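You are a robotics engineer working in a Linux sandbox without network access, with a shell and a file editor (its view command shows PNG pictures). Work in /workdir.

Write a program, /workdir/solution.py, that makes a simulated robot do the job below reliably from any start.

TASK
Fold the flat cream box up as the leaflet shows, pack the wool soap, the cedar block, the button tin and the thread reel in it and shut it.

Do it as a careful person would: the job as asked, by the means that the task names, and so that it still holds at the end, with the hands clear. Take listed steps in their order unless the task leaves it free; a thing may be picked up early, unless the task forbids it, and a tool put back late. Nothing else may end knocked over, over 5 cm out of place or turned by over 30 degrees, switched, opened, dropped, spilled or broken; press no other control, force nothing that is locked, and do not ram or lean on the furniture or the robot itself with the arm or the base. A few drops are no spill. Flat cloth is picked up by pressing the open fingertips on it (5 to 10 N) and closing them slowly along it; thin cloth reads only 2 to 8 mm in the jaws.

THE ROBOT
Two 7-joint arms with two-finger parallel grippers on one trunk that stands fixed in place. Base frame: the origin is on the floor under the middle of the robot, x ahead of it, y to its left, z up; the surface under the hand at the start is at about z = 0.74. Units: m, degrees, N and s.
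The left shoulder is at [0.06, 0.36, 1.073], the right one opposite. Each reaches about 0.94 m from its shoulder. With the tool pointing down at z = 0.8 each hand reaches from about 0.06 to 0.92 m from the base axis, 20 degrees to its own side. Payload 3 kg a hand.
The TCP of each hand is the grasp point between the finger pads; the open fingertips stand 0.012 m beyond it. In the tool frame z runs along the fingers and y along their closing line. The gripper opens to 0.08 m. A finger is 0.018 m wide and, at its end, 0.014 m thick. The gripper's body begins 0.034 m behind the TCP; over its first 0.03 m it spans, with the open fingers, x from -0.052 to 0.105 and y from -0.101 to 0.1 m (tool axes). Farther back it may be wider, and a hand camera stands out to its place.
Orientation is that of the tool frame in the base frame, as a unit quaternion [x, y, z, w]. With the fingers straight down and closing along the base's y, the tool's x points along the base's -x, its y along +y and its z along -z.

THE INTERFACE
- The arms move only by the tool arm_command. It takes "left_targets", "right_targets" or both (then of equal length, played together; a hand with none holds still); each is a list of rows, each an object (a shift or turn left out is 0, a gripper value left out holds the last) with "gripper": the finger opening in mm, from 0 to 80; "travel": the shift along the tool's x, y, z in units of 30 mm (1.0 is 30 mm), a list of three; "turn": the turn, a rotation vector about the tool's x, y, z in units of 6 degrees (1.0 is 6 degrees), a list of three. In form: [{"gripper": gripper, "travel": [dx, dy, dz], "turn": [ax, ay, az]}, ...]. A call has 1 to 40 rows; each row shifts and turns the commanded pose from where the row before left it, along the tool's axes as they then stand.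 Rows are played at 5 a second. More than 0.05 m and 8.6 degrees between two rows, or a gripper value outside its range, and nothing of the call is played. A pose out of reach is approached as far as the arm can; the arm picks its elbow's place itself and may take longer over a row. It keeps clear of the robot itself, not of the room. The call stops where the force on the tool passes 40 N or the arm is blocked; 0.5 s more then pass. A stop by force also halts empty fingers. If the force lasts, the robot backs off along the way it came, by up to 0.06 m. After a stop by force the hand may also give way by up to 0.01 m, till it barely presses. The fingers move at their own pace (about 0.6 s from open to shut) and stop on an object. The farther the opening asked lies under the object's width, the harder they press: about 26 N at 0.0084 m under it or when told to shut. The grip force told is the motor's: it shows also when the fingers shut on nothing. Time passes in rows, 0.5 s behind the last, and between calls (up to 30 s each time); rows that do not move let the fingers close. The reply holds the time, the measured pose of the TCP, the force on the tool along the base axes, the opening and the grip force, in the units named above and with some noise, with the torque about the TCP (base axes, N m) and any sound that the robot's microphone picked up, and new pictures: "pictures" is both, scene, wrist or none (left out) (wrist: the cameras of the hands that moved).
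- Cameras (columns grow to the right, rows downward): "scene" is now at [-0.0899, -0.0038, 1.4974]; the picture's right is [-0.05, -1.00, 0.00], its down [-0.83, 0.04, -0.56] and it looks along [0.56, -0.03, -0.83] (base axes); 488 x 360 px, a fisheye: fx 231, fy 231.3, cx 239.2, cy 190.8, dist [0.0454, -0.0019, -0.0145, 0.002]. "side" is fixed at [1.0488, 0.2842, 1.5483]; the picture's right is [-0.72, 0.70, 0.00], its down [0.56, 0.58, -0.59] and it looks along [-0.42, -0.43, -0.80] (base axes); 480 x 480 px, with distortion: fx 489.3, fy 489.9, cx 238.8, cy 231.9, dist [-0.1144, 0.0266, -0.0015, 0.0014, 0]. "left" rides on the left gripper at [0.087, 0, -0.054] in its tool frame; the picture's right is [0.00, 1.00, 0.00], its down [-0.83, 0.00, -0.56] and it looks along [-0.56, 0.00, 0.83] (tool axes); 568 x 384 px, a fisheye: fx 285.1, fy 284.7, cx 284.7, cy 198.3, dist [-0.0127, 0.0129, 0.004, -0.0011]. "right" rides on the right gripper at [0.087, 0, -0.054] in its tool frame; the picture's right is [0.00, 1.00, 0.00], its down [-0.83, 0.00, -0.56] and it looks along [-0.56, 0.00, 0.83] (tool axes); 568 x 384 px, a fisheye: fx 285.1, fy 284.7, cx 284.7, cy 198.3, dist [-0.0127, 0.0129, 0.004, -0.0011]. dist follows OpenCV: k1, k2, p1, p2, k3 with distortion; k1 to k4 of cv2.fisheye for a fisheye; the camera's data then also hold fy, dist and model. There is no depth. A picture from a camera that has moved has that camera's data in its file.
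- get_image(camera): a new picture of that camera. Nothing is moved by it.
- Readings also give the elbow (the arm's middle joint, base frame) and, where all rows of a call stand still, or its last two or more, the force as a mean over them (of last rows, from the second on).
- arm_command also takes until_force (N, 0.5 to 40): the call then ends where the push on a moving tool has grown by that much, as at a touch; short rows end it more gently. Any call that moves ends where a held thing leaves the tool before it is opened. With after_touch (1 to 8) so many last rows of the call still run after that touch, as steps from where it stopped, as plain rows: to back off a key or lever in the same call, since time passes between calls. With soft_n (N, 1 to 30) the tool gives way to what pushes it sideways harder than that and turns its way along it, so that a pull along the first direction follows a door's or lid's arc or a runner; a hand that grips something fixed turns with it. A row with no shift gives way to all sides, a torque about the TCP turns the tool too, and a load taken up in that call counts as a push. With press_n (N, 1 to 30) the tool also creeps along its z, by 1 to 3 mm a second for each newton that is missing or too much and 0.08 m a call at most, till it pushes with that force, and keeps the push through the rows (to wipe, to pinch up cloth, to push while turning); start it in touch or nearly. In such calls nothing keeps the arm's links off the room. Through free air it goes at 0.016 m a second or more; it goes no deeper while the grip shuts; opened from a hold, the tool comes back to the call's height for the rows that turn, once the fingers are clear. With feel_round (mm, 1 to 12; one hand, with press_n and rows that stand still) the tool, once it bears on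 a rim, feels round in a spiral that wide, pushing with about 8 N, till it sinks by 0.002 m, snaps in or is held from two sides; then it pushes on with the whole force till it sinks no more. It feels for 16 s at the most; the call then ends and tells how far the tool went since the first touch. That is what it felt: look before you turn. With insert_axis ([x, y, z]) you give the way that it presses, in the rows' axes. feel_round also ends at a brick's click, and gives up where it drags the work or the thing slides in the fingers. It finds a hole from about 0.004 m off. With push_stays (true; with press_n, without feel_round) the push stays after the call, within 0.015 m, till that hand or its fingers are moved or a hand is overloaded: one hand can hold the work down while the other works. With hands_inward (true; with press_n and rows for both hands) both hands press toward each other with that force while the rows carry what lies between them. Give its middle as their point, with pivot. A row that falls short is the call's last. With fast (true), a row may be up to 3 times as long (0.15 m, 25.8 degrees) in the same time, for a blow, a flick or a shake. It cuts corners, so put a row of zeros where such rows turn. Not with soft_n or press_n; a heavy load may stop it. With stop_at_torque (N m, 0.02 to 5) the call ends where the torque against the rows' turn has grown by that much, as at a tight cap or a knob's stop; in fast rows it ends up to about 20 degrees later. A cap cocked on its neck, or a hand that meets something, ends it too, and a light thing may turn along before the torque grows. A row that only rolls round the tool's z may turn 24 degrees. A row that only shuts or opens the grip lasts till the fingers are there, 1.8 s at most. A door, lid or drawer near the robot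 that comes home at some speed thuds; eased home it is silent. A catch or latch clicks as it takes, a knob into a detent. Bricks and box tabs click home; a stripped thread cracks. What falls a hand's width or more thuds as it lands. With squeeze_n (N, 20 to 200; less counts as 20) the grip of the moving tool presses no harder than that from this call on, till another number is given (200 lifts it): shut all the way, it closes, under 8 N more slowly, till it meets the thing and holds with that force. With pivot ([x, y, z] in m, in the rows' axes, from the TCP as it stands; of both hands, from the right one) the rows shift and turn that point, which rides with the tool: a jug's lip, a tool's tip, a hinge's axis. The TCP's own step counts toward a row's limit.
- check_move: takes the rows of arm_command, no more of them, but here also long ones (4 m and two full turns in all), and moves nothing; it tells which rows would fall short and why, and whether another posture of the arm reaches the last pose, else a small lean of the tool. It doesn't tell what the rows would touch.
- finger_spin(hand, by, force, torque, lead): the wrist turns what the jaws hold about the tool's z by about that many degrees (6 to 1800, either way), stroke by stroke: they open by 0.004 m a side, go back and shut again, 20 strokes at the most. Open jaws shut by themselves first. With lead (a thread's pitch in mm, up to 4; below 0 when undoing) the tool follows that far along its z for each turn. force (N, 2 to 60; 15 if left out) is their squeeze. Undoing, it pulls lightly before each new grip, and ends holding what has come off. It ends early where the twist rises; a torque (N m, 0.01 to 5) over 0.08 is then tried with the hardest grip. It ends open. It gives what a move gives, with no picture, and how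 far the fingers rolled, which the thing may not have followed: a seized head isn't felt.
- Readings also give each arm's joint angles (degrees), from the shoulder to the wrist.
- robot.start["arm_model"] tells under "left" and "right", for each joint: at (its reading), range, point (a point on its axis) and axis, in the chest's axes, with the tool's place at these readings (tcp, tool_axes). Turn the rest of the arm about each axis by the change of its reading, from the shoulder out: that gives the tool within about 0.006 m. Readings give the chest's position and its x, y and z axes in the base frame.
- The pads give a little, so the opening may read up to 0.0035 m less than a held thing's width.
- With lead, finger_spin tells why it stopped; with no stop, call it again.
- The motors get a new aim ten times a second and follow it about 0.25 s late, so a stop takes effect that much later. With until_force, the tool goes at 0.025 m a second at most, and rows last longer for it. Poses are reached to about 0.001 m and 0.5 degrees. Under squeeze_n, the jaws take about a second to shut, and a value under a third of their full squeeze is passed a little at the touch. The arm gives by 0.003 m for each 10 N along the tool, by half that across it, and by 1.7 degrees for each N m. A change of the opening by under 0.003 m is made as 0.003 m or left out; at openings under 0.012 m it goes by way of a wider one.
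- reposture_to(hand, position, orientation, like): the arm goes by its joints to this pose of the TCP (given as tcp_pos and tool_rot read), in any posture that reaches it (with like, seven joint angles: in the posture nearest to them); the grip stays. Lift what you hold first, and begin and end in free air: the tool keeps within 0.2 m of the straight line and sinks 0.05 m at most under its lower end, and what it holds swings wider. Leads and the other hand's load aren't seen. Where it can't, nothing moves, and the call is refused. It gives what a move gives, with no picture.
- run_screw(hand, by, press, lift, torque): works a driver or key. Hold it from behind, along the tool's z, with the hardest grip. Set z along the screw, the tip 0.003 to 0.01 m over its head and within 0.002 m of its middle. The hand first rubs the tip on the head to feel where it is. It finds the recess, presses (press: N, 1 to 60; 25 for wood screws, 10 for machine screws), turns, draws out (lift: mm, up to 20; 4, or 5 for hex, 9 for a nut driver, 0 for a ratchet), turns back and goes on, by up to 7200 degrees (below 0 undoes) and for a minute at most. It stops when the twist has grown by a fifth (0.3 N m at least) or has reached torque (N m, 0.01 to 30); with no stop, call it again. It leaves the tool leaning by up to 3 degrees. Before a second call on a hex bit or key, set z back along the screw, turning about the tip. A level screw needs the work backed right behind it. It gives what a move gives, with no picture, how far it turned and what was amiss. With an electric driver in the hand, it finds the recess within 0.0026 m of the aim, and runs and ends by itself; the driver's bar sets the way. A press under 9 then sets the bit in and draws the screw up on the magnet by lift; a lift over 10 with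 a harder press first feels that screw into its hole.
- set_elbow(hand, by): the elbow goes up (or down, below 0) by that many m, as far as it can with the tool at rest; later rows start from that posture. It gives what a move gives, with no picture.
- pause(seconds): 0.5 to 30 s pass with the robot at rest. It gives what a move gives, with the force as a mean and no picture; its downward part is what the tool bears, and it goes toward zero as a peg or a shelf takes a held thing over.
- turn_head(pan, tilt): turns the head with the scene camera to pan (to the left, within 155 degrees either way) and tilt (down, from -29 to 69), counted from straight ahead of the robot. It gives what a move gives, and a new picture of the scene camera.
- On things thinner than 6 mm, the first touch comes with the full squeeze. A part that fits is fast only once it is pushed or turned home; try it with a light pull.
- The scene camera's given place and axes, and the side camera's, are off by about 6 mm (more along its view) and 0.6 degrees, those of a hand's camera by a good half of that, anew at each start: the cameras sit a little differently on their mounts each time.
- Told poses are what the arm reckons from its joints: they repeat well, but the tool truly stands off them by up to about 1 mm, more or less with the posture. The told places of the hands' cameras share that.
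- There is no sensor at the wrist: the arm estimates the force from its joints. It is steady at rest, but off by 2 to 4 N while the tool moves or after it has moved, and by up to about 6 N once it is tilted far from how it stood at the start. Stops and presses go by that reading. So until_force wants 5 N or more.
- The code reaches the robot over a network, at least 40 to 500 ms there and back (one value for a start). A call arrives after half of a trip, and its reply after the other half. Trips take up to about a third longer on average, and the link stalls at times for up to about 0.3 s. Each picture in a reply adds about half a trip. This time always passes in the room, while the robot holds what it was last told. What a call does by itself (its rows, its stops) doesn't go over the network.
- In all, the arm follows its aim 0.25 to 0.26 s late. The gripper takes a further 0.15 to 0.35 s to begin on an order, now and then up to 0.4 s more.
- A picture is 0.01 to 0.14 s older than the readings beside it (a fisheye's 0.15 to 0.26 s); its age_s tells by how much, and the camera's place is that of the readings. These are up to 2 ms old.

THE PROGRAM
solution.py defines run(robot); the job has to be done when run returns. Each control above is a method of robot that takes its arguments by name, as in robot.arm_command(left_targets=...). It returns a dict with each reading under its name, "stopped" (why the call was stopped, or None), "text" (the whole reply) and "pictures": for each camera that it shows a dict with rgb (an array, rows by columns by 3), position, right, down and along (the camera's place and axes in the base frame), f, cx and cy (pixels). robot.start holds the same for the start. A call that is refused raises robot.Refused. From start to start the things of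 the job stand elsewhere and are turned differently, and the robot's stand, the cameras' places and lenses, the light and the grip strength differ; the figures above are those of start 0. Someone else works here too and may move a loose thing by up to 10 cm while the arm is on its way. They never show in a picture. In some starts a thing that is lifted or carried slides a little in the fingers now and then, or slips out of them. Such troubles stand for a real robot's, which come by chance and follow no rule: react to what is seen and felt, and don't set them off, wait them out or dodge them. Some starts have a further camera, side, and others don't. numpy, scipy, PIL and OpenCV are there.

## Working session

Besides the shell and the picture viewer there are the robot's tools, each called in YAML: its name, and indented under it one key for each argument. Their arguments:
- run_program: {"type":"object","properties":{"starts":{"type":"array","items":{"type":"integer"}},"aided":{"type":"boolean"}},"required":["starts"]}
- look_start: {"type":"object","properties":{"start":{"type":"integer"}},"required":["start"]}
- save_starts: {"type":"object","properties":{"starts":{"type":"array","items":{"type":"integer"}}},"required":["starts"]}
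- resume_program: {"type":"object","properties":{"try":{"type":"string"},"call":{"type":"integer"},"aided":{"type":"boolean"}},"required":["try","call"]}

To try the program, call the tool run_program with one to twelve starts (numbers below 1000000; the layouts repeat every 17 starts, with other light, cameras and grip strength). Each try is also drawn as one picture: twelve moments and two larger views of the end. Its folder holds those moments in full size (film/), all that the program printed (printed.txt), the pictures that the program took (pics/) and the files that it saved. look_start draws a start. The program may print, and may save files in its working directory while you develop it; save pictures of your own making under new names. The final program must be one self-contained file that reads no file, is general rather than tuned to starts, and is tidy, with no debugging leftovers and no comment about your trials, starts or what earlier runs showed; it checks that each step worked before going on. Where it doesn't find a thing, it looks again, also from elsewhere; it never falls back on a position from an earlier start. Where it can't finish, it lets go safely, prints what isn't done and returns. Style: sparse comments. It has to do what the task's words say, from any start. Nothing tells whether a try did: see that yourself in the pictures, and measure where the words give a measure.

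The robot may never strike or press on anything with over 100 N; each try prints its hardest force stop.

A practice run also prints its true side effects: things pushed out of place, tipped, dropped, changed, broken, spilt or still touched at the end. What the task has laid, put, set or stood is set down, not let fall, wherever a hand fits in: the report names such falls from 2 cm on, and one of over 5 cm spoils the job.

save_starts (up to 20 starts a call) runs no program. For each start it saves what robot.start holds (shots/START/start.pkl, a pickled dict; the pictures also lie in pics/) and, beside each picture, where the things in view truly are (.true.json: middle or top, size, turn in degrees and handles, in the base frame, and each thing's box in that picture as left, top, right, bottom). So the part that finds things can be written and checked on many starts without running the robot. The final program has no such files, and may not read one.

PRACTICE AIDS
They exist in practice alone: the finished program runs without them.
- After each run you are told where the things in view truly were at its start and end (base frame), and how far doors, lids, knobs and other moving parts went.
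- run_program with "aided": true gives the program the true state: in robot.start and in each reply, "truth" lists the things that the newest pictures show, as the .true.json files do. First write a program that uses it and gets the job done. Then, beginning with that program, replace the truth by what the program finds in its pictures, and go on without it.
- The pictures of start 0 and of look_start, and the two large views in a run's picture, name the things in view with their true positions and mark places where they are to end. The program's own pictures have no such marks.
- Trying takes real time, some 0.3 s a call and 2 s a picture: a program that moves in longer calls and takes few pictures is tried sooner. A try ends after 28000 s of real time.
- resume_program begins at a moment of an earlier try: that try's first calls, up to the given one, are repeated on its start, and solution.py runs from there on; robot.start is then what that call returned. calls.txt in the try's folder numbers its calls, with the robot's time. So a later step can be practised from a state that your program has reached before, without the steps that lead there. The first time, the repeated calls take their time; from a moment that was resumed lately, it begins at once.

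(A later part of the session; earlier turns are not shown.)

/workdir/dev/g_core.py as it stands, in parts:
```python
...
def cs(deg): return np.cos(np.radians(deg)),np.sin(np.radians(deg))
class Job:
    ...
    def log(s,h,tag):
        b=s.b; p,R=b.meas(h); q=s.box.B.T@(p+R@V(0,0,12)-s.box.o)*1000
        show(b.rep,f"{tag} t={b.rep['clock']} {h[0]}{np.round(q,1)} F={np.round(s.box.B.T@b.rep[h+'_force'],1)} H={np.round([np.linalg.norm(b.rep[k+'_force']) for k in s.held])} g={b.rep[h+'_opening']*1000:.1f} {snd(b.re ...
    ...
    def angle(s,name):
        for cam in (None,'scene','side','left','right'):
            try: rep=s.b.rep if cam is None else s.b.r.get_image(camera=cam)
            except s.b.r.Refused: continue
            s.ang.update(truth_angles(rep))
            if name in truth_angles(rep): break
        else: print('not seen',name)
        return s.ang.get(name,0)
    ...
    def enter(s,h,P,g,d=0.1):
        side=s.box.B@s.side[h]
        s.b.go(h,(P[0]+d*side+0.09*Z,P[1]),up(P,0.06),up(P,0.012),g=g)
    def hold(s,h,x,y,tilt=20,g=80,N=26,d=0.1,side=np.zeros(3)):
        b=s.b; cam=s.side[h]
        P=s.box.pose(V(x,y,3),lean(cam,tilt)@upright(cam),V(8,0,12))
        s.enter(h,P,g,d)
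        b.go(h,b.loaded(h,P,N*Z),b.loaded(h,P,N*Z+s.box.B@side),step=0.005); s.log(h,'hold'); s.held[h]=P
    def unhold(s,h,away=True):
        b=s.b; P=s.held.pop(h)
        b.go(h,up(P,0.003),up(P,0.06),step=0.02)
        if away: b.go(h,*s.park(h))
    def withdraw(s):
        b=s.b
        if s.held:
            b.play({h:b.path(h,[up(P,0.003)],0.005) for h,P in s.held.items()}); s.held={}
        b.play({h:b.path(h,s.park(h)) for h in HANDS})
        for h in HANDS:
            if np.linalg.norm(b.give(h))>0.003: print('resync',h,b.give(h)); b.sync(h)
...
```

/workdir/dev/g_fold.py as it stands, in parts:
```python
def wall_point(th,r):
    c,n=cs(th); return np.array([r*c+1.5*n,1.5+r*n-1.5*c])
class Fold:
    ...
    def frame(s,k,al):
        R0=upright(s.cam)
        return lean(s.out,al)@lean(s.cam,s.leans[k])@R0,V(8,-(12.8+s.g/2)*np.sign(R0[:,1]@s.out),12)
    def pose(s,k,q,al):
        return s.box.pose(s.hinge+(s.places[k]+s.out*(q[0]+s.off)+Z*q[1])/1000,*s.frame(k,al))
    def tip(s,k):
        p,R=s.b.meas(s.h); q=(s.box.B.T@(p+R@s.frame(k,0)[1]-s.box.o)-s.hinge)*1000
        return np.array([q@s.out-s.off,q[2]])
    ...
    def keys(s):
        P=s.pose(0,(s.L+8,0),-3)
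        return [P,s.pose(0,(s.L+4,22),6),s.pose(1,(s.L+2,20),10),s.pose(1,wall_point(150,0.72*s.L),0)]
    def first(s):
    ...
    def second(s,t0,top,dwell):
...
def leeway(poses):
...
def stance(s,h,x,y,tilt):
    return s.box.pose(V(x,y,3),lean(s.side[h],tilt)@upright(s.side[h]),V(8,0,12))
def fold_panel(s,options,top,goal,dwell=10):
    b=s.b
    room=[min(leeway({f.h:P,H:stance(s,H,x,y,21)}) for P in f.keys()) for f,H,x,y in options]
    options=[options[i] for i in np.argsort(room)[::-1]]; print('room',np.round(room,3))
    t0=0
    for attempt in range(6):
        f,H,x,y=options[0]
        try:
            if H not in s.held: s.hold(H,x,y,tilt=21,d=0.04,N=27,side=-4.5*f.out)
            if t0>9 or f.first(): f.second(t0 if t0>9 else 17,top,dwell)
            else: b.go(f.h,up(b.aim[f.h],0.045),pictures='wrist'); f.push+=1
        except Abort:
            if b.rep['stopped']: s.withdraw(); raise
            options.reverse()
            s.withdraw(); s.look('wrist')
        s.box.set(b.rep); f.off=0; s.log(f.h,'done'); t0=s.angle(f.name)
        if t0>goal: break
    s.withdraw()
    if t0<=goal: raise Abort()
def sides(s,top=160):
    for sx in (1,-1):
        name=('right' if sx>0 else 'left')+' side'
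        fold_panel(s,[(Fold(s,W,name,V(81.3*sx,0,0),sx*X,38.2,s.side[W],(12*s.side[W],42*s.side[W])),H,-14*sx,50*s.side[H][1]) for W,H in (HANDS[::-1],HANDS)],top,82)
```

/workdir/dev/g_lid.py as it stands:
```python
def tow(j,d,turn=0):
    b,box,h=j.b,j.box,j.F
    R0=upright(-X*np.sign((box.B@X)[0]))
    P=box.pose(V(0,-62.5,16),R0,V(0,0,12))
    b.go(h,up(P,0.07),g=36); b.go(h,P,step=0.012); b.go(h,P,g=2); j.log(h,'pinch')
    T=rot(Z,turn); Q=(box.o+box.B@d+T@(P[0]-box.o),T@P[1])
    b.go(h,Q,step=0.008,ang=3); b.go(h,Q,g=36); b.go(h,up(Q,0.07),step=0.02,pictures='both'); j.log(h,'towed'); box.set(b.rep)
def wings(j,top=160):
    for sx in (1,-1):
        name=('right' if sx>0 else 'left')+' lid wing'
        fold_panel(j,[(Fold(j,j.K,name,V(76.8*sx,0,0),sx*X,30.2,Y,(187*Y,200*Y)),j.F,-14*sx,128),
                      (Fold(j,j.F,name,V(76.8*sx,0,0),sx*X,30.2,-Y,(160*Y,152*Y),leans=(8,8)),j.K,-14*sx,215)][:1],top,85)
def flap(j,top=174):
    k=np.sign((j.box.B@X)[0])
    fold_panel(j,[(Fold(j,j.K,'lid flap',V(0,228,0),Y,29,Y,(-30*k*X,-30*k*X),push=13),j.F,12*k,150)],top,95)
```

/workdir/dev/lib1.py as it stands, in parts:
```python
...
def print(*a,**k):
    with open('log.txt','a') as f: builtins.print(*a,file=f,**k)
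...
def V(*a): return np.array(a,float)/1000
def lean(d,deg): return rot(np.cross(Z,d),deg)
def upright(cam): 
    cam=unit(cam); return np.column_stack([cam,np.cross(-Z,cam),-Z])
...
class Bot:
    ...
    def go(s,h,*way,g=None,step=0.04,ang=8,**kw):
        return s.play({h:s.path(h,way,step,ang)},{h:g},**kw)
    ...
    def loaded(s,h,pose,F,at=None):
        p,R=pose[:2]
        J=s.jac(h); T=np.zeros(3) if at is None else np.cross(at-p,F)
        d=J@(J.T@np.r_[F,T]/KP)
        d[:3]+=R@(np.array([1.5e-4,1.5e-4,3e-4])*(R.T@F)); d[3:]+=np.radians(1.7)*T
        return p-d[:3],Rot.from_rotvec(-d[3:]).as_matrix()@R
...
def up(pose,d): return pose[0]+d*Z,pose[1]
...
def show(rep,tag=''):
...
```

```bash
cd /workdir; dev/lg "" 220 '[LR][fb]e|[LR]side|front|inner|top|[LR]wing'
```

```text
   gap (11, 4) of 7
hold t=309.6 l[-12.5 166.4   5.7] F=[ 7.  -5.8 25.8] g=50.0  | 0.615, 0.04 -180.0
   gap (11, 14) of 15
   gap (10, 0) of 4
   gap (9, 0) of 3
   gap (9, 0) of 1
touch -3 0.01 13 0.0 -0.3 [33.2  0.2] t=317.5 r[ 44.7 303.2   2.5] F=[1.3 7.4 8.6] H=[27.] g=58.4  | 0.615, 0.04 -180.0
   gap (9, 0) of 3
   lifted 3.7 [32.3  4.6] t=318.8 r[ 44.8 302.5   4.9] F=[-2.2  8.2  0.6] H=[27.] g=58.4  | 0.615, 0.04 -180.0, flap=8.8
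   gap (10, 0) of 1
   gap (10, 0) of 4
   gap (9, 0) of 3
   gap (9, 0) of 1
touch -3 0.01 17 -0.1 -0.7 [33.2  0.1] t=323.3 r[ 44.5 303.1   2.2] F=[ 0.5 10.3  7.1] H=[26.] g=57.7  | 0.616, 0.04 -180.0, flap=0.6
   gap (9, 0) of 3
   lifted 3.8 [31.2  4.4] t=324.5 r[ 44.7 301.2   4.8] F=[-1.6  8.6  1.1] H=[27.] g=58.4  | 0.616, 0.04 -180.0, flap=8.7
   gap (10, 0) of 1
touch -3 12 13 -0.2 -0.4 [33.2  0.3] t=329.0 r[ 44.3 303.    4.1] F=[0.7 8.7 5.6] H=[26.] g=58.4  | 0.616, 0.04 -180.0
   lifted 3.6 [32.2  5.4] t=330.2 r[ 44.5 302.1   7.4] F=[-2.3  8.   0. ] H=[28.] g=58.4  | 0.616, 0.04 -180.0, flap=9.6
touch -3 12 17 0.0 -0.5 [33.2  0.2] t=334.6 r[ 44.7 303.2   4.1] F=[ 0.4 10.3  6.7] H=[27.] g=58.1  | 0.616, 0.04 -180.0
   lifted 4.6 [31.9  4.9] t=335.8 r[ 44.9 302.1   6.9] F=[-1.   6.1  0. ] H=[27.] g=58.4  | 0.616, 0.04 -180.0, flap=8.9
touch -1 12 15 -0.4 -0.6 [33.2  0.3] t=340.2 r[ 45.  302.9   2.7] F=[0.6 9.8 7.2] H=[26.] g=58.1  | 0.616, 0.04 -180.0
   lifted 4.3 [32.2  5.5] t=341.5 r[ 44.8 302.    6. ] F=[-1.2  8.   0.9] H=[28.] g=58.4  | 0.616, 0.04 180.0, flap=9.6
   gap (9, 2) of 3
   gap (10, 0) of 1
touch -1 0.01 15 -0.1 -0.4 [33.2  0. ] t=345.8 r[ 44.8 303.2   0.8] F=[-0.5  9.9  6.1] H=[26.] g=58.1  | 0.616, 0.04 -180.0
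   gap (9, 0) of 3
   lifted 3.9 [31.9  5.1] t=347.1 r[ 45.  302.    3.9] F=[-1.8  7.7 -1. ] H=[27.] g=58.4  | 0.616, 0.04 180.0, flap=9.8
 | 0.616, 0.04 180.0
```

```bash
cd /workdir/dev; python3 - <<'E'
s=open('g_fold.py').read()
s=s.replace("""        R0=upright(s.cam)
        return""","""        R0=upright(s.cam)
        if s.g: al=min(al,0.4*al)
        return""")
s=s.replace("""    room=[min(leeway({f.h:P,H:stance(s,H,x,y,21)}) for P in f.keys()) for f,H,x,y in options]""","""    room=[min(leeway({f.h:P,H:stance(s,H,x,y[i>1],21)}) for i,P in enumerate(f.keys())) for f,H,x,y,g in options]""")
s=s.replace("""        f,H,x,y=options[0]
        try:
            if H not in s.held: s.hold(H,x,y,tilt=21,d=0.04,N=27,side=-4.5*f.out)
            if t0>9 or f.first(): f.second(t0 if t0>9 else 17,top,dwell)
""","""        f,H,x,y,g=options[0]
        def pin(k):
            if H in s.held and s.at==y[k]: return
            if H in s.held: s.unhold(H,False)
            s.hold(H,x,y[k],tilt=21,g=g,d=0.04*(k==0),N=28,side=-4.5*f.out); s.at=y[k]
        try:
            pin(t0>9)
            if t0>9 or f.first(): pin(1); f.second(t0 if t0>9 else 17,top,dwell)
""")
s=s.replace("H,-14*sx,50*s.side[H][1])","H,-14*sx,(50*s.side[H][1],)*2,80)")
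open('g_fold.py','w').write(s)
s=open('g_lid.py').read()
s=s.replace("j.F,-14*sx,128)","j.F,-14*sx,(126,126),80)").replace("j.K,-14*sx,215)","j.K,-14*sx,(215,215),80)")
s=s[:s.index('def flap')]+'''def flap(j,top=172):
    k=np.sign((j.box.B@X)[0])
    fold_panel(j,[(Fold(j,j.K,'lid flap',V(0,227.3,0),Y,33.2,-k*X,(-54*k*X,)*2,leans=(12,12),push=14,g=70),j.F,14*k,(163,124),50)],top,96)
def lid_point(bk,l,r):
    c,n=cs(bk); p=np.array([66.5+39.8*c,1.5+39.8*n]); c,n=cs(bk+l)
    return p+r*np.array([c,n])+1.5*np.array([n,-c])
def back_wall(j):
    b,box,h=j.b,j.box,j.K
    j.hold(j.F,0,-15,tilt=12,N=20,g=70,d=0)
    pose=lambda q,al:box.pose(V(0,*q),lean(Y,al)@upright(Y),V(-8.5,0,12))
    def edge(th,al,F,drop):
        c,n=cs(th); return b.loaded(h,pose(lid_point(th,0,122.5)-drop*np.array(cs(90-al)),al),box.B@(Y*c+Z*n)*F)
    P=pose((236,0.8),-2); j.enter(h,P,0,d=0.02)
    b.go(h,P,edge(0,-2,6,-0.8),step=0.003); j.log(h,'touch')
    b.go(h,*[edge(th,np.interp(th,[2,20],[-2,10]),6,0) for th in (2,4,7,10,14,18,22,26,30)],pictures='wrist'); j.log(h,'lift')
'''
open('g_lid.py','w').write(s)
E
cat > m6.py <<'E'
def run(robot):
    j=Job(robot); b=j.b; j.mid=170
    try:
        tow(j,V(0,-25,0)); j.withdraw(); flap(j)
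    except Abort: pass
    show(robot.get_image(camera='side'))
E
./mk lib1.py g_core.py g_fold.py g_front.py g_lid.py m6.py
```

```text
(no output)
```

resume_program:
  try: "067_start0"
  call: 134
  aided: true

```text
start 0: the program ran to its end; ended at 361 s after 24 calls; force stops 0; side effects: none; picture: runs/071_start0/film.png
truly, at the start (base frame, m): flat cream box middle [0.593, -0.021, 0.741], turned -175.0 degrees; wool soap middle [0.826, 0.025, 0.749], turned -48.0 degrees; flat cream box inside top [0.593, -0.022, 0.743], turned -175.0 degrees; cedar block middle [0.783, -0.215, 0.749], turned -140.0 degrees; button tin middle [0.395, -0.03, 0.749], turned 49.0 degrees; thread reel middle [0.446, -0.148, 0.75], turned 32.0 degrees; flat cream box right lid wing middle [0.518, -0.198, 0.741], turned to 0.0 degrees (shut 90.0, open 0.0); flat cream box lid flap middle [0.615, -0.264, 0.741], turned to 0.0 degrees (shut 90.0, open 0.0); box leaflet middle [0.661, -0.431, 0.873], turned -180.0 degrees; flat cream box lid middle [0.608, -0.187, 0.741], turned to -0.0 degrees (shut 90.0, open 0.0); flat cream box right back ear middle [0.501, -0.115, 0.741], turned to 0.0 degrees (shut 90.0, open 0.0); flat cream box back wall middle [0.601, -0.107, 0.741], turned to -0.0 degrees (shut 90.0, open 0.0); flat cream box inner wall middle [0.581, 0.11, 0.741], turned to 0.0 degrees (shut 90.0, open 0.0); flat cream box left lid wing middle [0.7, -0.182, 0.741], turned to 0.0 degrees (shut 90.0, open 0.0); flat cream box right side middle [0.492, -0.03, 0.741], turned to 0.0 degrees (shut 90.0, open 0.0); flat cream box wall top middle [0.583, 0.088, 0.741], turned to -0.0 degrees (shut 90.0, open 0.0)
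truly, at the end (base frame, m): flat cream box middle [0.617, 0.064, 0.742], turned 179.0 degrees; wool soap middle [0.826, 0.025, 0.749], turned -48.0 degrees; flat cream box inside top [0.617, 0.063, 0.743], turned 179.0 degrees; cedar block middle [0.783, -0.215, 0.749], turned -140.0 degrees; button tin middle [0.395, -0.03, 0.749], turned 49.0 degrees; thread reel middle [0.446, -0.148, 0.75], turned 32.0 degrees; flat cream box wall top middle [0.618, 0.128, 0.781], turned to 81.1 degrees (shut 90.0, open 0.0); flat cream box inner wall middle [0.618, 0.124, 0.762], turned to 97.7 degrees (shut 90.0, open 0.0); flat cream box front wall middle [0.618, 0.131, 0.761], turned to 89.3 degrees (shut 90.0, open 0.0); flat cream box left side middle [0.699, 0.064, 0.761], turned to 88.3 degrees (shut 90.0, open 0.0); flat cream box left back ear middle [0.676, 0.0, 0.761], turned to 87.6 degrees (shut 90.0, open 0.0); flat cream box lid flap middle [0.615, -0.161, 0.756], turned to 103.2 degrees (shut 90.0, open 0.0); flat cream box left front ear middle [0.676, 0.127, 0.762], turned to 89.5 degrees (shut 90.0, open 0.0); flat cream box right side middle [0.536, 0.065, 0.761], turned to 90.4 degrees (shut 90.0, open 0.0); flat cream box right back ear middle [0.558, 0.001, 0.761], turned to 88.3 degrees (shut 90.0, open 0.0); flat cream box right front ear middle [0.561, 0.128, 0.761], turned to 89.5 degrees (shut 90.0, open 0.0)
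truly, parts that move: flat cream box right lid wing turns from 90 (shut) to 0 (open) degrees: 0 at the start, 0 to 94.5 on the way, 94.5 at the end; flat cream box lid flap turns from 90 (shut) to 0 (open) degrees: 0 at the start, 0 to 172 on the way, 103.2 at the end; flat cream box lid turns from 90 (shut) to 0 (open) degrees: -0 at the start, -0 to 0.1 on the way, 0.1 at the end; flat cream box right back ear turns from 90 (shut) to 0 (open) degrees: 0 at the start, 0 to 88.3 on the way, 88.3 at the end; flat cream box back wall turns from 90 (shut) to 0 (open) degrees: -0 at the start, -0.1 to -0 on the way, -0.1 at the end; flat cream box inner wall turns from 90 (shut) to 0 (open) degrees: 0 at the start, 0 to 99.2 on the way, 97.7 at the end; flat cream box left lid wing turns from 90 (shut) to 0 (open) degrees: 0 at the start, 0 to 96.1 on the way, 96.1 at the end; flat cream box right side turns from 90 (shut) to 0 (open) degrees: 0 at the start, 0 to 90.4 on the way, 90.4 at the end
```

```bash
cd /workdir; dev/lg "" 220 '[LR][fb]e|[LR]side|front|inner|top|[LR]wing' | grep -v 'gap ([6-9],\|gap (1[01],'
```

```text
pinch t=311.6 l[  0.1 -63.4  16. ] F=[2.2 1.3 1.4] g=9.5  | 0.615, 0.04 -180.0
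towed t=315.7 l[  0.8 -88.5  86.3] F=[1.8 0.7 0.3] g=35.3  | 0.614, 0.065 -180.0
room [0.068]
hold t=323.3 l[-12.6 170.    5.7] F=[ 4.1 -5.4 22. ] g=49.7  | 0.615, 0.064 180.0
touch 0.6 -0.3 t=331.1 r[ 46.3 308.7   4.4] F=[ 0.7 11.6  4.4] H=[24.] g=68.3  | 0.615, 0.064 180.0
lifted 3.1 t=333.3 r[ 46.8 300.   19.6] F=[-2.2  7.1  1.8] H=[26.] g=68.6  | 0.617, 0.065 179.0, flap=40.9
hold t=339.4 l[-12.9 130.8   5.8] F=[ 4.9 -4.8 24.2] g=49.7  | 0.617, 0.064 179.0, flap=15.6
over [-0.2 -0.8] t=355.8 r[ 46.6 252.    7. ] F=[-1.1  5.5  8.3] H=[24.] g=69.6  | 0.617, 0.064 179.0, flap=172.0
done t=357.8 r[ 45.5 301.1  56.7] F=[-1.3  0.1 -0.2] H=[25.] g=70.3  | 0.617, 0.064 179.0, flap=103.2
 | 0.617, 0.064 179.0, flap=103.2
```

```bash
cd /workdir/dev; python3 - <<'E'
s=open('g_lid.py').read()
s=s[:s.index('def back_wall')]+'''def on_lid(j,bk,l,r,al,gap=0,x=0):
    c,n=cs(bk+l); q=lid_point(bk,l,r)+gap*np.array([n,-c])
    return j.box.pose(V(x,*q),lean(Y,al)@upright(Y),V(-8.5,0,12))
def back_wall(j):
    b,box,h=j.b,j.box,j.K; k=np.sign((box.B@X)[0])
    j.hold(j.F,0,-20,tilt=12,N=20,g=70,d=0)
    f=Fold(j,h,'back wall',V(0,66.5,0),Y,162.3,-k*X,(0*X,0*X),leans=(12,12),push=7)
    P=f.pose(0,(f.L+4,0),-3); j.enter(h,P,0,d=0.0)
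    b.go(h,up(P,0.002),b.loaded(h,P,3*Z),step=0.005)
    for n in range(3):
        b.go(h,f.edge(0,0,-3,7,N=3),step=0.003); d=f.tip(0)[0]-f.L; f.off+=d
        if d>-0.8: break
    j.log(h,'touch %.1f'%f.off)
    b.go(h,*[f.edge(0,th,np.interp(th,[1,20],[-3,12]),6) for th in (1,3,6,10,14,18,22,26,30,34,38,42)],pictures='wrist'); j.log(h,'lifted')
    b.go(h,f.pose(0,wall_point(30,f.L+4),8),f.pose(0,wall_point(25,f.L+25),8),step=0.02)
    b.go(h,on_lid(j,25,0,160,15),g=50,pictures='wrist'); j.log(h,'turned')
    t0=j.angle('back wall'); t1=max(t0-6,8)
    b.go(h,on_lid(j,t1,0,140,20),on_lid(j,t1,0,113,20),*[on_lid(j,t,0,np.interp(t,[t1,60],[113,105]),20) for t in np.linspace(t1+4,91,12)],step=0.015)
    b.rep=b.r.pause(seconds=10); j.log(h,'up'); j.angle('back wall'); j.angle('lid'); print(j.ang)
    b.go(h,*[on_lid(j,t,0,105,20) for t in (80,70,60,50,42)],on_lid(j,42,0,150,20),on_lid(j,60,0,190,20),pictures='both'); j.log(h,'left')
    j.unhold(j.F)
def shut(j):
    b,box,h=j.b,j.box,j.K
    P=box.pose(V(0,-69,28),lean(-Y,24)@upright(-Y),V(-8.5,0,12))
    b.go(j.F,(P[0]+box.B@V(0,-12,70),P[1]),(P[0]+box.B@V(0,-8,0),P[1]),P,g=80)
    b.go(h,on_lid(j,42,0,160,20),on_lid(j,42,0,112,20),*[on_lid(j,t,0,112,20) for t in (50,60,70,80,89)],g=50,step=0.02); j.log(h,'raised')
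    for l in (15,30,45,60,68,74,78,82,86,90,92):
        b.go(h,on_lid(j,89,l,np.interp(l,[0,50],[112,85]),np.interp(l,[60,90],[25,15])),step=0.01,pictures='both'); j.log(h,'l=%d'%l)
    b.rep=b.r.pause(seconds=10)
    b.go(h,up(b.aim[h],0.005),step=0.002,pictures='both'); j.log(h,'eased')
    b.go(h,up(b.aim[h],0.08),step=0.008,pictures='both'); j.log(h,'left')
    j.withdraw()
'''
open('g_lid.py','w').write(s)
E
cat > m6.py <<'E'
def run(robot):
    j=Job(robot); b=j.b; j.mid=0
    try:
        back_wall(j); shut(j)
    except Abort: pass
    show(robot.get_image(camera='side'))
E
./mk lib1.py g_core.py g_fold.py g_front.py g_lid.py m6.py; tail -2 ../runs/071_start0/calls.txt
```

```text
157 360.9 s arm_command
158 361.1 s get_image
```

resume_program:
  try: "071_start0"
  call: 157
  aided: true

```text
start 0: the program ran to its end; ended at 436 s after 31 calls; force stops 0; side effects: none; picture: runs/072_start0/film.png
truly, at the start (base frame, m): flat cream box middle [0.593, -0.021, 0.741], turned -175.0 degrees; wool soap middle [0.826, 0.025, 0.749], turned -48.0 degrees; flat cream box inside top [0.593, -0.022, 0.743], turned -175.0 degrees; cedar block middle [0.783, -0.215, 0.749], turned -140.0 degrees; button tin middle [0.395, -0.03, 0.749], turned 49.0 degrees; thread reel middle [0.446, -0.148, 0.75], turned 32.0 degrees; flat cream box right lid wing middle [0.518, -0.198, 0.741], turned to 0.0 degrees (shut 90.0, open 0.0); flat cream box lid flap middle [0.615, -0.264, 0.741], turned to 0.0 degrees (shut 90.0, open 0.0); box leaflet middle [0.661, -0.431, 0.873], turned -180.0 degrees; flat cream box lid middle [0.608, -0.187, 0.741], turned to -0.0 degrees (shut 90.0, open 0.0); flat cream box right back ear middle [0.501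, -0.115, 0.741], turned to 0.0 degrees (shut 90.0, open 0.0); flat cream box back wall middle [0.601, -0.107, 0.741], turned to -0.0 degrees (shut 90.0, open 0.0); flat cream box inner wall middle [0.581, 0.11, 0.741], turned to 0.0 degrees (shut 90.0, open 0.0); flat cream box left lid wing middle [0.7, -0.182, 0.741], turned to 0.0 degrees (shut 90.0, open 0.0); flat cream box right side middle [0.492, -0.03, 0.741], turned to 0.0 degrees (shut 90.0, open 0.0); flat cream box wall top middle [0.583, 0.088, 0.741], turned to -0.0 degrees (shut 90.0, open 0.0)
truly, at the end (base frame, m): flat cream box middle [0.618, 0.064, 0.741], turned 179.0 degrees; wool soap middle [0.826, 0.025, 0.749], turned -48.0 degrees; flat cream box inside top [0.618, 0.063, 0.743], turned 179.0 degrees; cedar block middle [0.783, -0.215, 0.749], turned -140.0 degrees; button tin middle [0.395, -0.03, 0.749], turned 49.0 degrees; thread reel middle [0.446, -0.148, 0.75], turned 32.0 degrees; flat cream box lid middle [0.616, -0.102, 0.757], turned to 0.1 degrees (shut 90.0, open 0.0); flat cream box wall top middle [0.618, 0.128, 0.781], turned to 81.1 degrees (shut 90.0, open 0.0); flat cream box lid flap middle [0.615, -0.156, 0.781], turned to 103.2 degrees (shut 90.0, open 0.0); flat cream box right lid wing middle [0.54, -0.101, 0.772], turned to 94.5 degrees (shut 90.0, open 0.0); flat cream box left lid wing middle [0.691, -0.103, 0.772], turned to 96.1 degrees (shut 90.0, open 0.0); flat cream box front wall middle [0.618, 0.131, 0.761], turned to 89.3 degrees (shut 90.0, open 0.0); flat cream box back wall middle [0.617, -0.022, 0.745], turned to 9.0 degrees (shut 90.0, open 0.0); flat cream box inner wall middle [0.618, 0.124, 0.762], turned to 97.7 degrees (shut 90.0, open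 0.0); flat cream box right back ear middle [0.558, 0.001, 0.761], turned to 88.2 degrees (shut 90.0, open 0.0); flat cream box left back ear middle [0.677, 0.0, 0.761], turned to 87.6 degrees (shut 90.0, open 0.0)
truly, parts that move: flat cream box right lid wing turns from 90 (shut) to 0 (open) degrees: 0 at the start, 0 to 94.5 on the way, 94.5 at the end; flat cream box lid flap turns from 90 (shut) to 0 (open) degrees: 0 at the start, 0 to 172 on the way, 103.2 at the end; flat cream box lid turns from 90 (shut) to 0 (open) degrees: -0 at the start, -2.2 to 14.6 on the way, 0.1 at the end; flat cream box right back ear turns from 90 (shut) to 0 (open) degrees: 0 at the start, 0 to 88.3 on the way, 88.2 at the end; flat cream box back wall turns from 90 (shut) to 0 (open) degrees: -0 at the start, -0.1 to 30.3 on the way, 9 at the end; flat cream box inner wall turns from 90 (shut) to 0 (open) degrees: 0 at the start, 0 to 99.2 on the way, 97.7 at the end; flat cream box left lid wing turns from 90 (shut) to 0 (open) degrees: 0 at the start, 0 to 96.1 on the way, 96.1 at the end; flat cream box right side turns from 90 (shut) to 0 (open) degrees: 0 at the start, 0 to 90.4 on the way, 90.4 at the end
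```

```bash
cd /workdir; dev/lg "" 240 '[LR][fb]e|front|inner|top' | grep -v 'gap ([6-9],\|gap (1[01],'
```

```text
hold t=364.4 l[  0.5 -13.6   4.6] F=[ 5.5  0.4 18.5] g=69.6  | 0.617, 0.064 179.0, Lside=88.3, Rside=90.4, Rwing=94.5, flap=103.2
touch 0.9 t=368.7 r[ -7.2 242.4   2.7] F=[-0.2  6.8  4.8] H=[19.] g=0.0  | 0.617, 0.064 179.0, Lside=88.3, Lwing=96.1, Rside=90.4, flap=112.0
lifted t=371.8 r[ -7.  200.7 107.2] F=[-0.3  2.4  2.7] H=[18.] g=0.0  | 0.617, 0.065 179.0, Lside=88.3, Rside=90.4, back=30.3, flap=103.4, lid=14.6
turned t=376.4 r[  0.  257.4  82.7] F=[-0.4  0.5  0.8] H=[18.] g=50.0  | 0.617, 0.065 179.0, Lside=88.3, Rside=90.4, back=6.3, flap=103.2
up t=393.8 r[ -0.6  73.9 144.8] F=[-3.3  1.1  0.3] H=[19.] g=50.0  | 0.618, 0.064 179.0, Lside=88.3, Rside=90.4, back=9.0
{'inner wall': 97.7, 'front wall': 89.3, 'wall top': 81.1, 'lid flap': 103.2, 'left front ear': 89.5, 'right side': 90.4, 'left side': 88.3, 'right back ear': 88.3, 'left back ear': 87.6, 'back wall': 9.0, 'lid': 0.2}
left t=396.4 r[  0.2 191.  198.1] F=[-0.2 -0.7  0.4] H=[18.] g=50.0  | 0.618, 0.064 179.0, Lside=88.3, Rside=90.4, back=9.0, flap=103.2
raised t=405.4 r[ -1.   79.5 151.8] F=[-1.2 -1.4  0.2] g=50.0  | 0.618, 0.064 179.0, Lside=88.3, Rside=90.4, Rwing=94.5, back=9.0
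l=15 t=406.6 r[ -0.5  52.  140.7] F=[-1.7  1.4 -0.3] g=50.0  | 0.618, 0.064 179.0, Lside=88.3, Rside=90.4, back=9.0
l=30 t=408.0 r[ -0.7  30.3 123.2] F=[-0.6  0.3 -1.2] g=50.0  | 0.618, 0.064 179.0, Lside=88.3, Rside=90.4, back=9.0
l=45 t=410.1 r[ -0.7  15.9 103.3] F=[-2.7 -0.7 -0.2] g=50.0  | 0.618, 0.064 179.0, Lside=88.3, Rside=90.4, back=9.0
l=60 t=411.4 r[-0.7  3.8 84.2] F=[-1.   0.5  0.3] g=50.0  | 0.618, 0.064 179.0, Lside=88.3, Rside=90.4, back=9.0
l=68 t=412.8 r[-1.2 -1.4 74.6] F=[-1.3  0.3  1.6] g=50.0  | 0.618, 0.064 179.0, Lside=88.3, Rside=90.4, back=9.0
l=74 t=413.7 r[-0.9 -4.6 67. ] F=[-1.6 -1.   1.1] g=50.0  | 0.618, 0.064 179.0, Lside=88.3, Rside=90.4, back=9.0
l=78 t=414.7 r[-0.9 -5.9 60.3] F=[-3.5 -0.6 -0.1] g=50.0  | 0.618, 0.064 179.0, Lside=88.3, Rside=90.4, back=9.0
l=82 t=415.6 r[-1.  -7.2 55.7] F=[-1.9 -1.6  0.9] g=50.0  | 0.618, 0.064 179.0, Lside=88.3, Rside=90.4, back=9.0
l=86 t=416.7 r[-1.1 -8.5 49.3] F=[-0.4 -0.8  1.9] g=50.0  | 0.618, 0.064 179.0, Lside=88.3, Rside=90.4, back=9.0
l=90 t=417.7 r[-0.7 -8.8 44.3] F=[-1.4 -0.4  0.3] g=50.0  | 0.618, 0.064 179.0, Lside=88.3, Rside=90.4, back=9.0
l=92 t=418.6 r[-0.8 -8.2 40.7] F=[ 0.1 -1.2 -0.3] g=50.0  | 0.618, 0.064 179.0, Lside=88.3, Rside=90.4, back=9.0
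eased t=430.6 r[-0.7 -8.5 45.7] F=[-1.4 -1.2 -1. ] g=50.0  | 0.618, 0.064 179.0, Lside=88.3, Rside=90.4, back=9.0
left t=433.4 r[ -0.6  -8.4 125.9] F=[-0.8 -0.4 -1.7] g=50.0  | 0.618, 0.064 179.0, Lside=88.3, Rside=90.4, back=9.0
 | 0.618, 0.064 179.0, Lwing=96.1, Rwing=94.5, back=9.0, flap=103.2
```

```bash
cd /workdir/dev; python3 - <<'E'
s=open('g_lid.py').read()
a=s.index("    b.go(h,*[f.edge(0,th,np.interp(th,[1,20]"); z=s.index("    j.unhold(j.F)")
s=s[:a]+'''    arc=lambda th:f.edge(0,th,np.interp(th,[1,30],[-3,12]),np.interp(th,[15,45],[6,0]),np.interp(th,[30,60,90],[0,14,20]))
    b.go(h,*[arc(th) for th in (1,3,6,10,14,18,22,26,30)]); j.log(h,'lifted')
    b.go(h,*[arc(th) for th in range(35,71,5)]); j.log(h,'lifted')
    b.go(h,*[arc(th) for th in (75,80,85,90,93)],pictures='wrist'); j.log(h,'lifted')
    b.rep=b.r.pause(seconds=10); j.angle('back wall'); j.angle('lid'); print(j.ang)
    b.go(h,*[arc(th) for th in (80,70,60,50,40)],f.pose(0,wall_point(42,f.L+30),8),f.pose(0,wall_point(55,f.L+50),8),pictures='both'); j.log(h,'left')
'''+s[z:]
s=s.replace("b.go(h,on_lid(j,42,0,160,20),on","b.go(h,on_lid(j,42,0,170,20),g=50); b.go(h,on")
open('g_lid.py','w').write(s)
E
./mk lib1.py g_core.py g_fold.py g_front.py g_lid.py m6.py
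```

```text
(no output)
```

resume_program:
  try: "071_start0"
  call: 157
  aided: true

```text
start 0: the program ran to its end; ended at 374 s after 8 calls; force stops 0; side effects: care box is still touched; care box lid is still touched; care box flap is still touched; picture: runs/073_start0/film.png
truly, at the start (base frame, m): flat cream box middle [0.593, -0.021, 0.741], turned -175.0 degrees; wool soap middle [0.826, 0.025, 0.749], turned -48.0 degrees; flat cream box inside top [0.593, -0.022, 0.743], turned -175.0 degrees; cedar block middle [0.783, -0.215, 0.749], turned -140.0 degrees; button tin middle [0.395, -0.03, 0.749], turned 49.0 degrees; thread reel middle [0.446, -0.148, 0.75], turned 32.0 degrees; flat cream box right lid wing middle [0.518, -0.198, 0.741], turned to 0.0 degrees (shut 90.0, open 0.0); flat cream box lid flap middle [0.615, -0.264, 0.741], turned to 0.0 degrees (shut 90.0, open 0.0); box leaflet middle [0.661, -0.431, 0.873], turned -180.0 degrees; flat cream box lid middle [0.608, -0.187, 0.741], turned to -0.0 degrees (shut 90.0, open 0.0); flat cream box right back ear middle [0.501, -0.115, 0.741], turned to 0.0 degrees (shut 90.0, open 0.0); flat cream box back wall middle [0.601, -0.107, 0.741], turned to -0.0 degrees (shut 90.0, open 0.0); flat cream box inner wall middle [0.581, 0.11, 0.741], turned to 0.0 degrees (shut 90.0, open 0.0); flat cream box left lid wing middle [0.7, -0.182, 0.741], turned to 0.0 degrees (shut 90.0, open 0.0); flat cream box right side middle [0.492, -0.03, 0.741], turned to 0.0 degrees (shut 90.0, open 0.0); flat cream box wall top middle [0.583, 0.088, 0.741], turned to -0.0 degrees (shut 90.0, open 0.0)
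truly, at the end (base frame, m): flat cream box middle [0.618, 0.065, 0.741], turned 179.0 degrees; wool soap middle [0.826, 0.025, 0.749], turned -48.0 degrees; flat cream box inside top [0.618, 0.063, 0.743], turned 179.0 degrees; cedar block middle [0.783, -0.215, 0.749], turned -140.0 degrees; button tin middle [0.395, -0.03, 0.749], turned 49.0 degrees; thread reel middle [0.446, -0.148, 0.75], turned 32.0 degrees; flat cream box lid flap middle [0.616, -0.041, 0.877], turned to 102.5 degrees (shut 90.0, open 0.0); flat cream box inner wall middle [0.618, 0.124, 0.762], turned to 97.7 degrees (shut 90.0, open 0.0); flat cream box front wall middle [0.618, 0.131, 0.761], turned to 89.3 degrees (shut 90.0, open 0.0); flat cream box wall top middle [0.618, 0.128, 0.781], turned to 81.1 degrees (shut 90.0, open 0.0); flat cream box lid middle [0.616, -0.047, 0.818], turned to 58.0 degrees (shut 90.0, open 0.0); flat cream box right side middle [0.536, 0.065, 0.761], turned to 90.4 degrees (shut 90.0, open 0.0); flat cream box left side middle [0.7, 0.064, 0.761], turned to 88.3 degrees (shut 90.0, open 0.0); flat cream box right back ear middle [0.558, 0.001, 0.761], turned to 88.3 degrees (shut 90.0, open 0.0); flat cream box left back ear middle [0.677, 0.0, 0.761], turned to 87.6 degrees (shut 90.0, open 0.0); flat cream box back wall middle [0.617, -0.02, 0.749], turned to 23.3 degrees (shut 90.0, open 0.0)
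truly, parts that move: flat cream box right lid wing turns from 90 (shut) to 0 (open) degrees: 0 at the start, 0 to 94.5 on the way, 94.5 at the end; flat cream box lid flap turns from 90 (shut) to 0 (open) degrees: 0 at the start, 0 to 112 on the way, 102.5 at the end; flat cream box lid turns from 90 (shut) to 0 (open) degrees: -0 at the start, -0 to 58 on the way, 58 at the end; flat cream box right back ear turns from 90 (shut) to 0 (open) degrees: 0 at the start, 0 to 88.3 on the way, 88.3 at the end; flat cream box back wall turns from 90 (shut) to 0 (open) degrees: -0 at the start, -0.1 to 23.3 on the way, 23.3 at the end; flat cream box inner wall turns from 90 (shut) to 0 (open) degrees: 0 at the start, 0 to 97.7 on the way, 97.7 at the end; flat cream box left lid wing turns from 90 (shut) to 0 (open) degrees: 0 at the start, 0 to 96.1 on the way, 96.1 at the end; flat cream box right side turns from 90 (shut) to 0 (open) degrees: 0 at the start, 0 to 90.4 on the way, 90.4 at the end
```

```bash
cd /workdir; dev/lg "" 240 '[LR][fb]e|front|inner|top' | grep -v 'gap ([6-9],\|gap (1[01],'
```

```text
hold t=364.4 l[  0.3 -13.2   4.5] F=[ 4.8  0.3 18.1] g=68.9  | 0.617, 0.064 179.0, Lside=88.3, Rside=90.4, Rwing=94.5, flap=103.2
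touch 0.7 t=368.8 r[ -7.1 242.3   2.7] F=[0.3 6.7 4.6] H=[19.] g=0.0  | 0.617, 0.064 179.0, Lside=88.3, Rside=90.4, flap=112.0
lifted t=371.3 r[ -7.1 220.7  80.2] F=[-2.  -1.7  2. ] H=[18.] g=0.0  | 0.618, 0.065 179.0, Lside=88.3, Rside=90.4, back=19.1, flap=103.9, lid=13.5
lifted t=373.5 r[ -7.3 134.6 137.2] F=[-0.8  0.7  1.2] H=[18.] g=0.0  | 0.618, 0.065 179.0, Lside=88.3, Rside=90.4, back=23.2, flap=102.6, lid=57.9
   gap (-9, 4) of 5
 | 0.618, 0.065 179.0, Lside=88.3, Lwing=96.1, Rside=90.4, back=23.3, flap=102.5, lid=58.0
```

```bash
cd /workdir/dev; python3 - <<'E'
s=open('g_lid.py').read()
a=s.index("    arc=lambda th"); z=s.index("    j.unhold(j.F)")
s=s[:a]+'''    b.go(h,*[f.edge(0,th,np.interp(th,[1,30],[-3,12]),np.interp(th,[15,45],[6,4])) for th in (1,3,6,*range(10,59,4))],pictures='wrist'); j.log(h,'lifted')
    b.go(h,f.pose(0,wall_point(50,f.L),10),f.pose(0,wall_point(38,f.L+4),8),f.pose(0,wall_point(30,f.L+25),8),step=0.02)
    b.go(h,on_lid(j,30,0,160,15),g=50,pictures='wrist'); j.log(h,'turned')
    t0=j.angle('back wall'); t1=t0-6
    b.go(h,on_lid(j,t1,0,140,20),on_lid(j,t1,0,106,20),*[on_lid(j,t,0,np.interp(t,[t1,90],[106,110]),20) for t in np.linspace(t1+4,96,12)],step=0.015)
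    b.rep=b.r.pause(seconds=10); j.log(h,'up'); j.angle('back wall'); j.angle('lid'); print(j.ang)
    b.go(h,*[on_lid(j,t,0,110,20) for t in (80,70,60,50,42)],on_lid(j,42,0,150,20),on_lid(j,60,0,190,20),pictures='both'); j.log(h,'left')
'''+s[z:]
s=s.replace("np.interp(l,[0,50],[112,85])","np.interp(l,[0,40],[112,92])")
open('g_lid.py','w').write(s)
E
./mk lib1.py g_core.py g_fold.py g_front.py g_lid.py m6.py
```

```text
(no output)
```

resume_program:
  try: "071_start0"
  call: 157
  aided: true

```text
start 0: the program ran to its end; ended at 412 s after 20 calls; force stops 1, the hardest at 43 N; side effects: care box front is still touched; care box back is still touched; care box lid is still touched; picture: runs/074_start0/film.png
truly, at the start (base frame, m): flat cream box middle [0.593, -0.021, 0.741], turned -175.0 degrees; wool soap middle [0.826, 0.025, 0.749], turned -48.0 degrees; flat cream box inside top [0.593, -0.022, 0.743], turned -175.0 degrees; cedar block middle [0.783, -0.215, 0.749], turned -140.0 degrees; button tin middle [0.395, -0.03, 0.749], turned 49.0 degrees; thread reel middle [0.446, -0.148, 0.75], turned 32.0 degrees; flat cream box right lid wing middle [0.518, -0.198, 0.741], turned to 0.0 degrees (shut 90.0, open 0.0); flat cream box lid flap middle [0.615, -0.264, 0.741], turned to 0.0 degrees (shut 90.0, open 0.0); box leaflet middle [0.661, -0.431, 0.873], turned -180.0 degrees; flat cream box lid middle [0.608, -0.187, 0.741], turned to -0.0 degrees (shut 90.0, open 0.0); flat cream box right back ear middle [0.501, -0.115, 0.741], turned to 0.0 degrees (shut 90.0, open 0.0); flat cream box back wall middle [0.601, -0.107, 0.741], turned to -0.0 degrees (shut 90.0, open 0.0); flat cream box inner wall middle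 [0.581, 0.11, 0.741], turned to 0.0 degrees (shut 90.0, open 0.0); flat cream box left lid wing middle [0.7, -0.182, 0.741], turned to 0.0 degrees (shut 90.0, open 0.0); flat cream box right side middle [0.492, -0.03, 0.741], turned to 0.0 degrees (shut 90.0, open 0.0); flat cream box wall top middle [0.583, 0.088, 0.741], turned to -0.0 degrees (shut 90.0, open 0.0)
truly, at the end (base frame, m): flat cream box middle [0.622, 0.071, 0.789], turned 179.0 degrees; wool soap middle [0.826, 0.025, 0.749], turned -48.0 degrees; flat cream box inside top [0.622, 0.071, 0.791], turned 179.0 degrees; cedar block middle [0.783, -0.215, 0.749], turned -140.0 degrees; button tin middle [0.395, -0.03, 0.749], turned 49.0 degrees; thread reel middle [0.446, -0.148, 0.75], turned 32.0 degrees; flat cream box wall top middle [0.623, 0.143, 0.772], turned to 81.1 degrees (shut 90.0, open 0.0); flat cream box back wall middle [0.621, 0.038, 0.849], turned to 91.2 degrees (shut 90.0, open 0.0); flat cream box front wall middle [0.623, 0.131, 0.755], turned to 90.6 degrees (shut 90.0, open 0.0); flat cream box inner wall middle [0.622, 0.127, 0.761], turned to 97.7 degrees (shut 90.0, open 0.0); flat cream box right back ear middle [0.561, 0.045, 0.844], turned to 103.0 degrees (shut 90.0, open 0.0); flat cream box lid middle [0.622, 0.099, 0.903], turned to 3.2 degrees (shut 90.0, open 0.0); flat cream box left back ear middle [0.682, 0.043, 0.844], turned to 102.9 degrees (shut 90.0, open 0.0); flat cream box right lid wing middle [0.547, 0.112, 0.894], turned to 94.4 degrees (shut 90.0, open 0.0); flat cream box left lid wing middle [0.698, 0.109, 0.893], turned to 96.1 degrees (shut 90.0, open 0.0); flat cream box right side middle [0.54, 0.086, 0.803], turned to 89.8 degrees (shut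 90.0, open 0.0)
truly, parts that move: flat cream box right lid wing turns from 90 (shut) to 0 (open) degrees: 0 at the start, 0 to 94.5 on the way, 94.4 at the end; flat cream box lid flap turns from 90 (shut) to 0 (open) degrees: 0 at the start, 0 to 112.1 on the way, 103.2 at the end; flat cream box lid turns from 90 (shut) to 0 (open) degrees: -0 at the start, -0.3 to 14.4 on the way, 3.2 at the end; flat cream box right back ear turns from 90 (shut) to 0 (open) degrees: 0 at the start, 0 to 103.1 on the way, 103 at the end; flat cream box back wall turns from 90 (shut) to 0 (open) degrees: -0 at the start, -0.1 to 91.3 on the way, 91.2 at the end; flat cream box inner wall turns from 90 (shut) to 0 (open) degrees: 0 at the start, 0 to 97.7 on the way, 97.7 at the end; flat cream box left lid wing turns from 90 (shut) to 0 (open) degrees: 0 at the start, 0 to 96.1 on the way, 96.1 at the end; flat cream box right side turns from 90 (shut) to 0 (open) degrees: 0 at the start, 0 to 90.4 on the way, 89.8 at the end
```

```bash
cd /workdir; dev/lg "" 240 '[LR][fb]e|front|inner|top' | grep -v 'gap ([6-9],\|gap (1[01],'
```

```text
hold t=364.4 l[  0.3 -13.2   4.5] F=[ 4.8  0.3 18.1] g=68.9  | 0.617, 0.064 179.0, Lside=88.3, Rside=90.4, Rwing=94.5, flap=103.2
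touch 0.7 t=368.8 r[ -7.  242.3   2.7] F=[0.3 7.6 4.8] H=[19.] g=0.0  | 0.617, 0.064 179.0, Lside=88.3, Rside=90.4, flap=112.1
lifted t=372.7 r[ -7.2 166.8 137.2] F=[-2.5  3.   1.5] H=[19.] g=0.0  | 0.618, 0.065 179.0, Lside=88.3, Rside=90.4, back=46.3, flap=103.7, lid=14.4
turned t=377.8 r[  0.8 249.1  98.1] F=[ 0.1 -1.7  0.2] H=[19.] g=50.0  | 0.618, 0.065 179.0, Lside=88.3, Rside=90.4, back=11.6, flap=103.2
up t=395.5 r[ -0.   61.1 148. ] F=[ 0.7 -1.7  0.4] H=[18.] g=50.0  | 0.619, 0.066 179.0, Lside=88.3, Rside=90.4, Rwing=94.5, back=87.3, flap=103.2, lid=10.7
{'inner wall': 97.7, 'front wall': 89.3, 'wall top': 81.1, 'lid flap': 103.2, 'left front ear': 89.5, 'right side': 90.4, 'left side': 88.3, 'right back ear': 88.3, 'left back ear': 87.6, 'back wall': 87.3, 'lid': 10.7, 'right lid wing': 94
left t=398.2 r[ -0.2 191.6 197.1] F=[-1.1 -0.1  0.7] H=[18.] g=50.0  | 0.619, 0.066 179.0, Lside=88.3, Rside=90.4, back=45.2, flap=103.2, lid=2.2
raised t=407.4 r[ -0.   78.8 150.5] F=[-1.7 -0.7  0.4] g=50.0  | 0.618, 0.059, 0.766] 179.0 t22, Lwing=96.1, Rside=90.4, Rwing=94.5, back=64.4, flap=103.2, lid=4.4
l=15 t=408.6 r[ -1.2  51.4 140.2] F=[-0.9  0.3 -0.3] g=50.0  | 0.617, 0.058, 0.785] 178.0 t38, Lwing=96.1, Rwing=94.5, back=67.3, flap=103.2, lid=4.3
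l=30 t=410.0 r[ -1.1  30.2 124.7] F=[-0.1  3.5  3.9] g=50.4  | 0.618, 0.062, 0.792] 178.0 t45, Lwing=96.1, Rside=90.4, Rwing=94.4, back=90.6, lid=3.2
STOP stopped in row 3 (right hand): the force on the tool passed its limit at 43 N (the readings are from after the stop); the commanded pose is now the measured one []
 | 0.622, 0.071, 0.789] 179.0 t45, Lwing=96.1, Rside=89.8, Rwing=94.4, back=91.2, lid=3.2
```

```bash
cd /workdir/dev; python3 - <<'E'
s=open('g_lid.py').read()
s=s[:s.index("def shut")]+'''def shut(j):
    b,box,h=j.b,j.box,j.K
    P=box.pose(V(0,-64,42.7),lean(-Y,33)@upright(-Y),V(8.5,0,12))
    b.go(j.F,(P[0]+box.B@V(0,-12,50),P[1]),up(P,0.008),g=70); b.go(j.F,b.loaded(j.F,P,20*Z),step=0.004); j.held[j.F]=P; j.log(j.F,'hold')
    b.go(h,on_lid(j,38,0,170,20),g=50); b.go(h,on_lid(j,38,0,105,20),*[on_lid(j,t,0,105,20) for t in (50,60,70,80,89)],step=0.02); j.log(h,'raised')
    for l in (15,30,45,58,68,74,78,82,86,90,92):
        b.go(h,on_lid(j,89,l,105,np.interp(l,[30,60,90],[20,30,20])),step=0.01,pictures='both'); j.log(h,'l=%d'%l)
        if l==58:
            del j.held[j.F]; b.go(j.F,up(P,0.002),(P[0]+box.B@V(0,-25,2),P[1]),(P[0]+box.B@V(0,-24,-18),P[1]),step=0.01); j.log(j.F,'aside')
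    b.rep=b.r.pause(seconds=10)
    b.go(h,up(b.aim[h],0.005),step=0.002,pictures='both'); j.log(h,'eased')
    b.go(h,up(b.aim[h],0.08),step=0.008,pictures='both'); j.log(h,'left')
    j.withdraw()
'''
open('g_lid.py','w').write(s)
E
sed -i 's/back_wall(j); shut(j)/shut(j)/' m6.py; ./mk lib1.py g_core.py g_fold.py g_front.py g_lid.py m6.py;  awk '$2>397 && $2<404' ../runs/074_start0/calls.txt
```

```text
168 398.2 s arm_command
169 399.8 s arm_command
170 401.4 s arm_command
171 403.0 s arm_command
```

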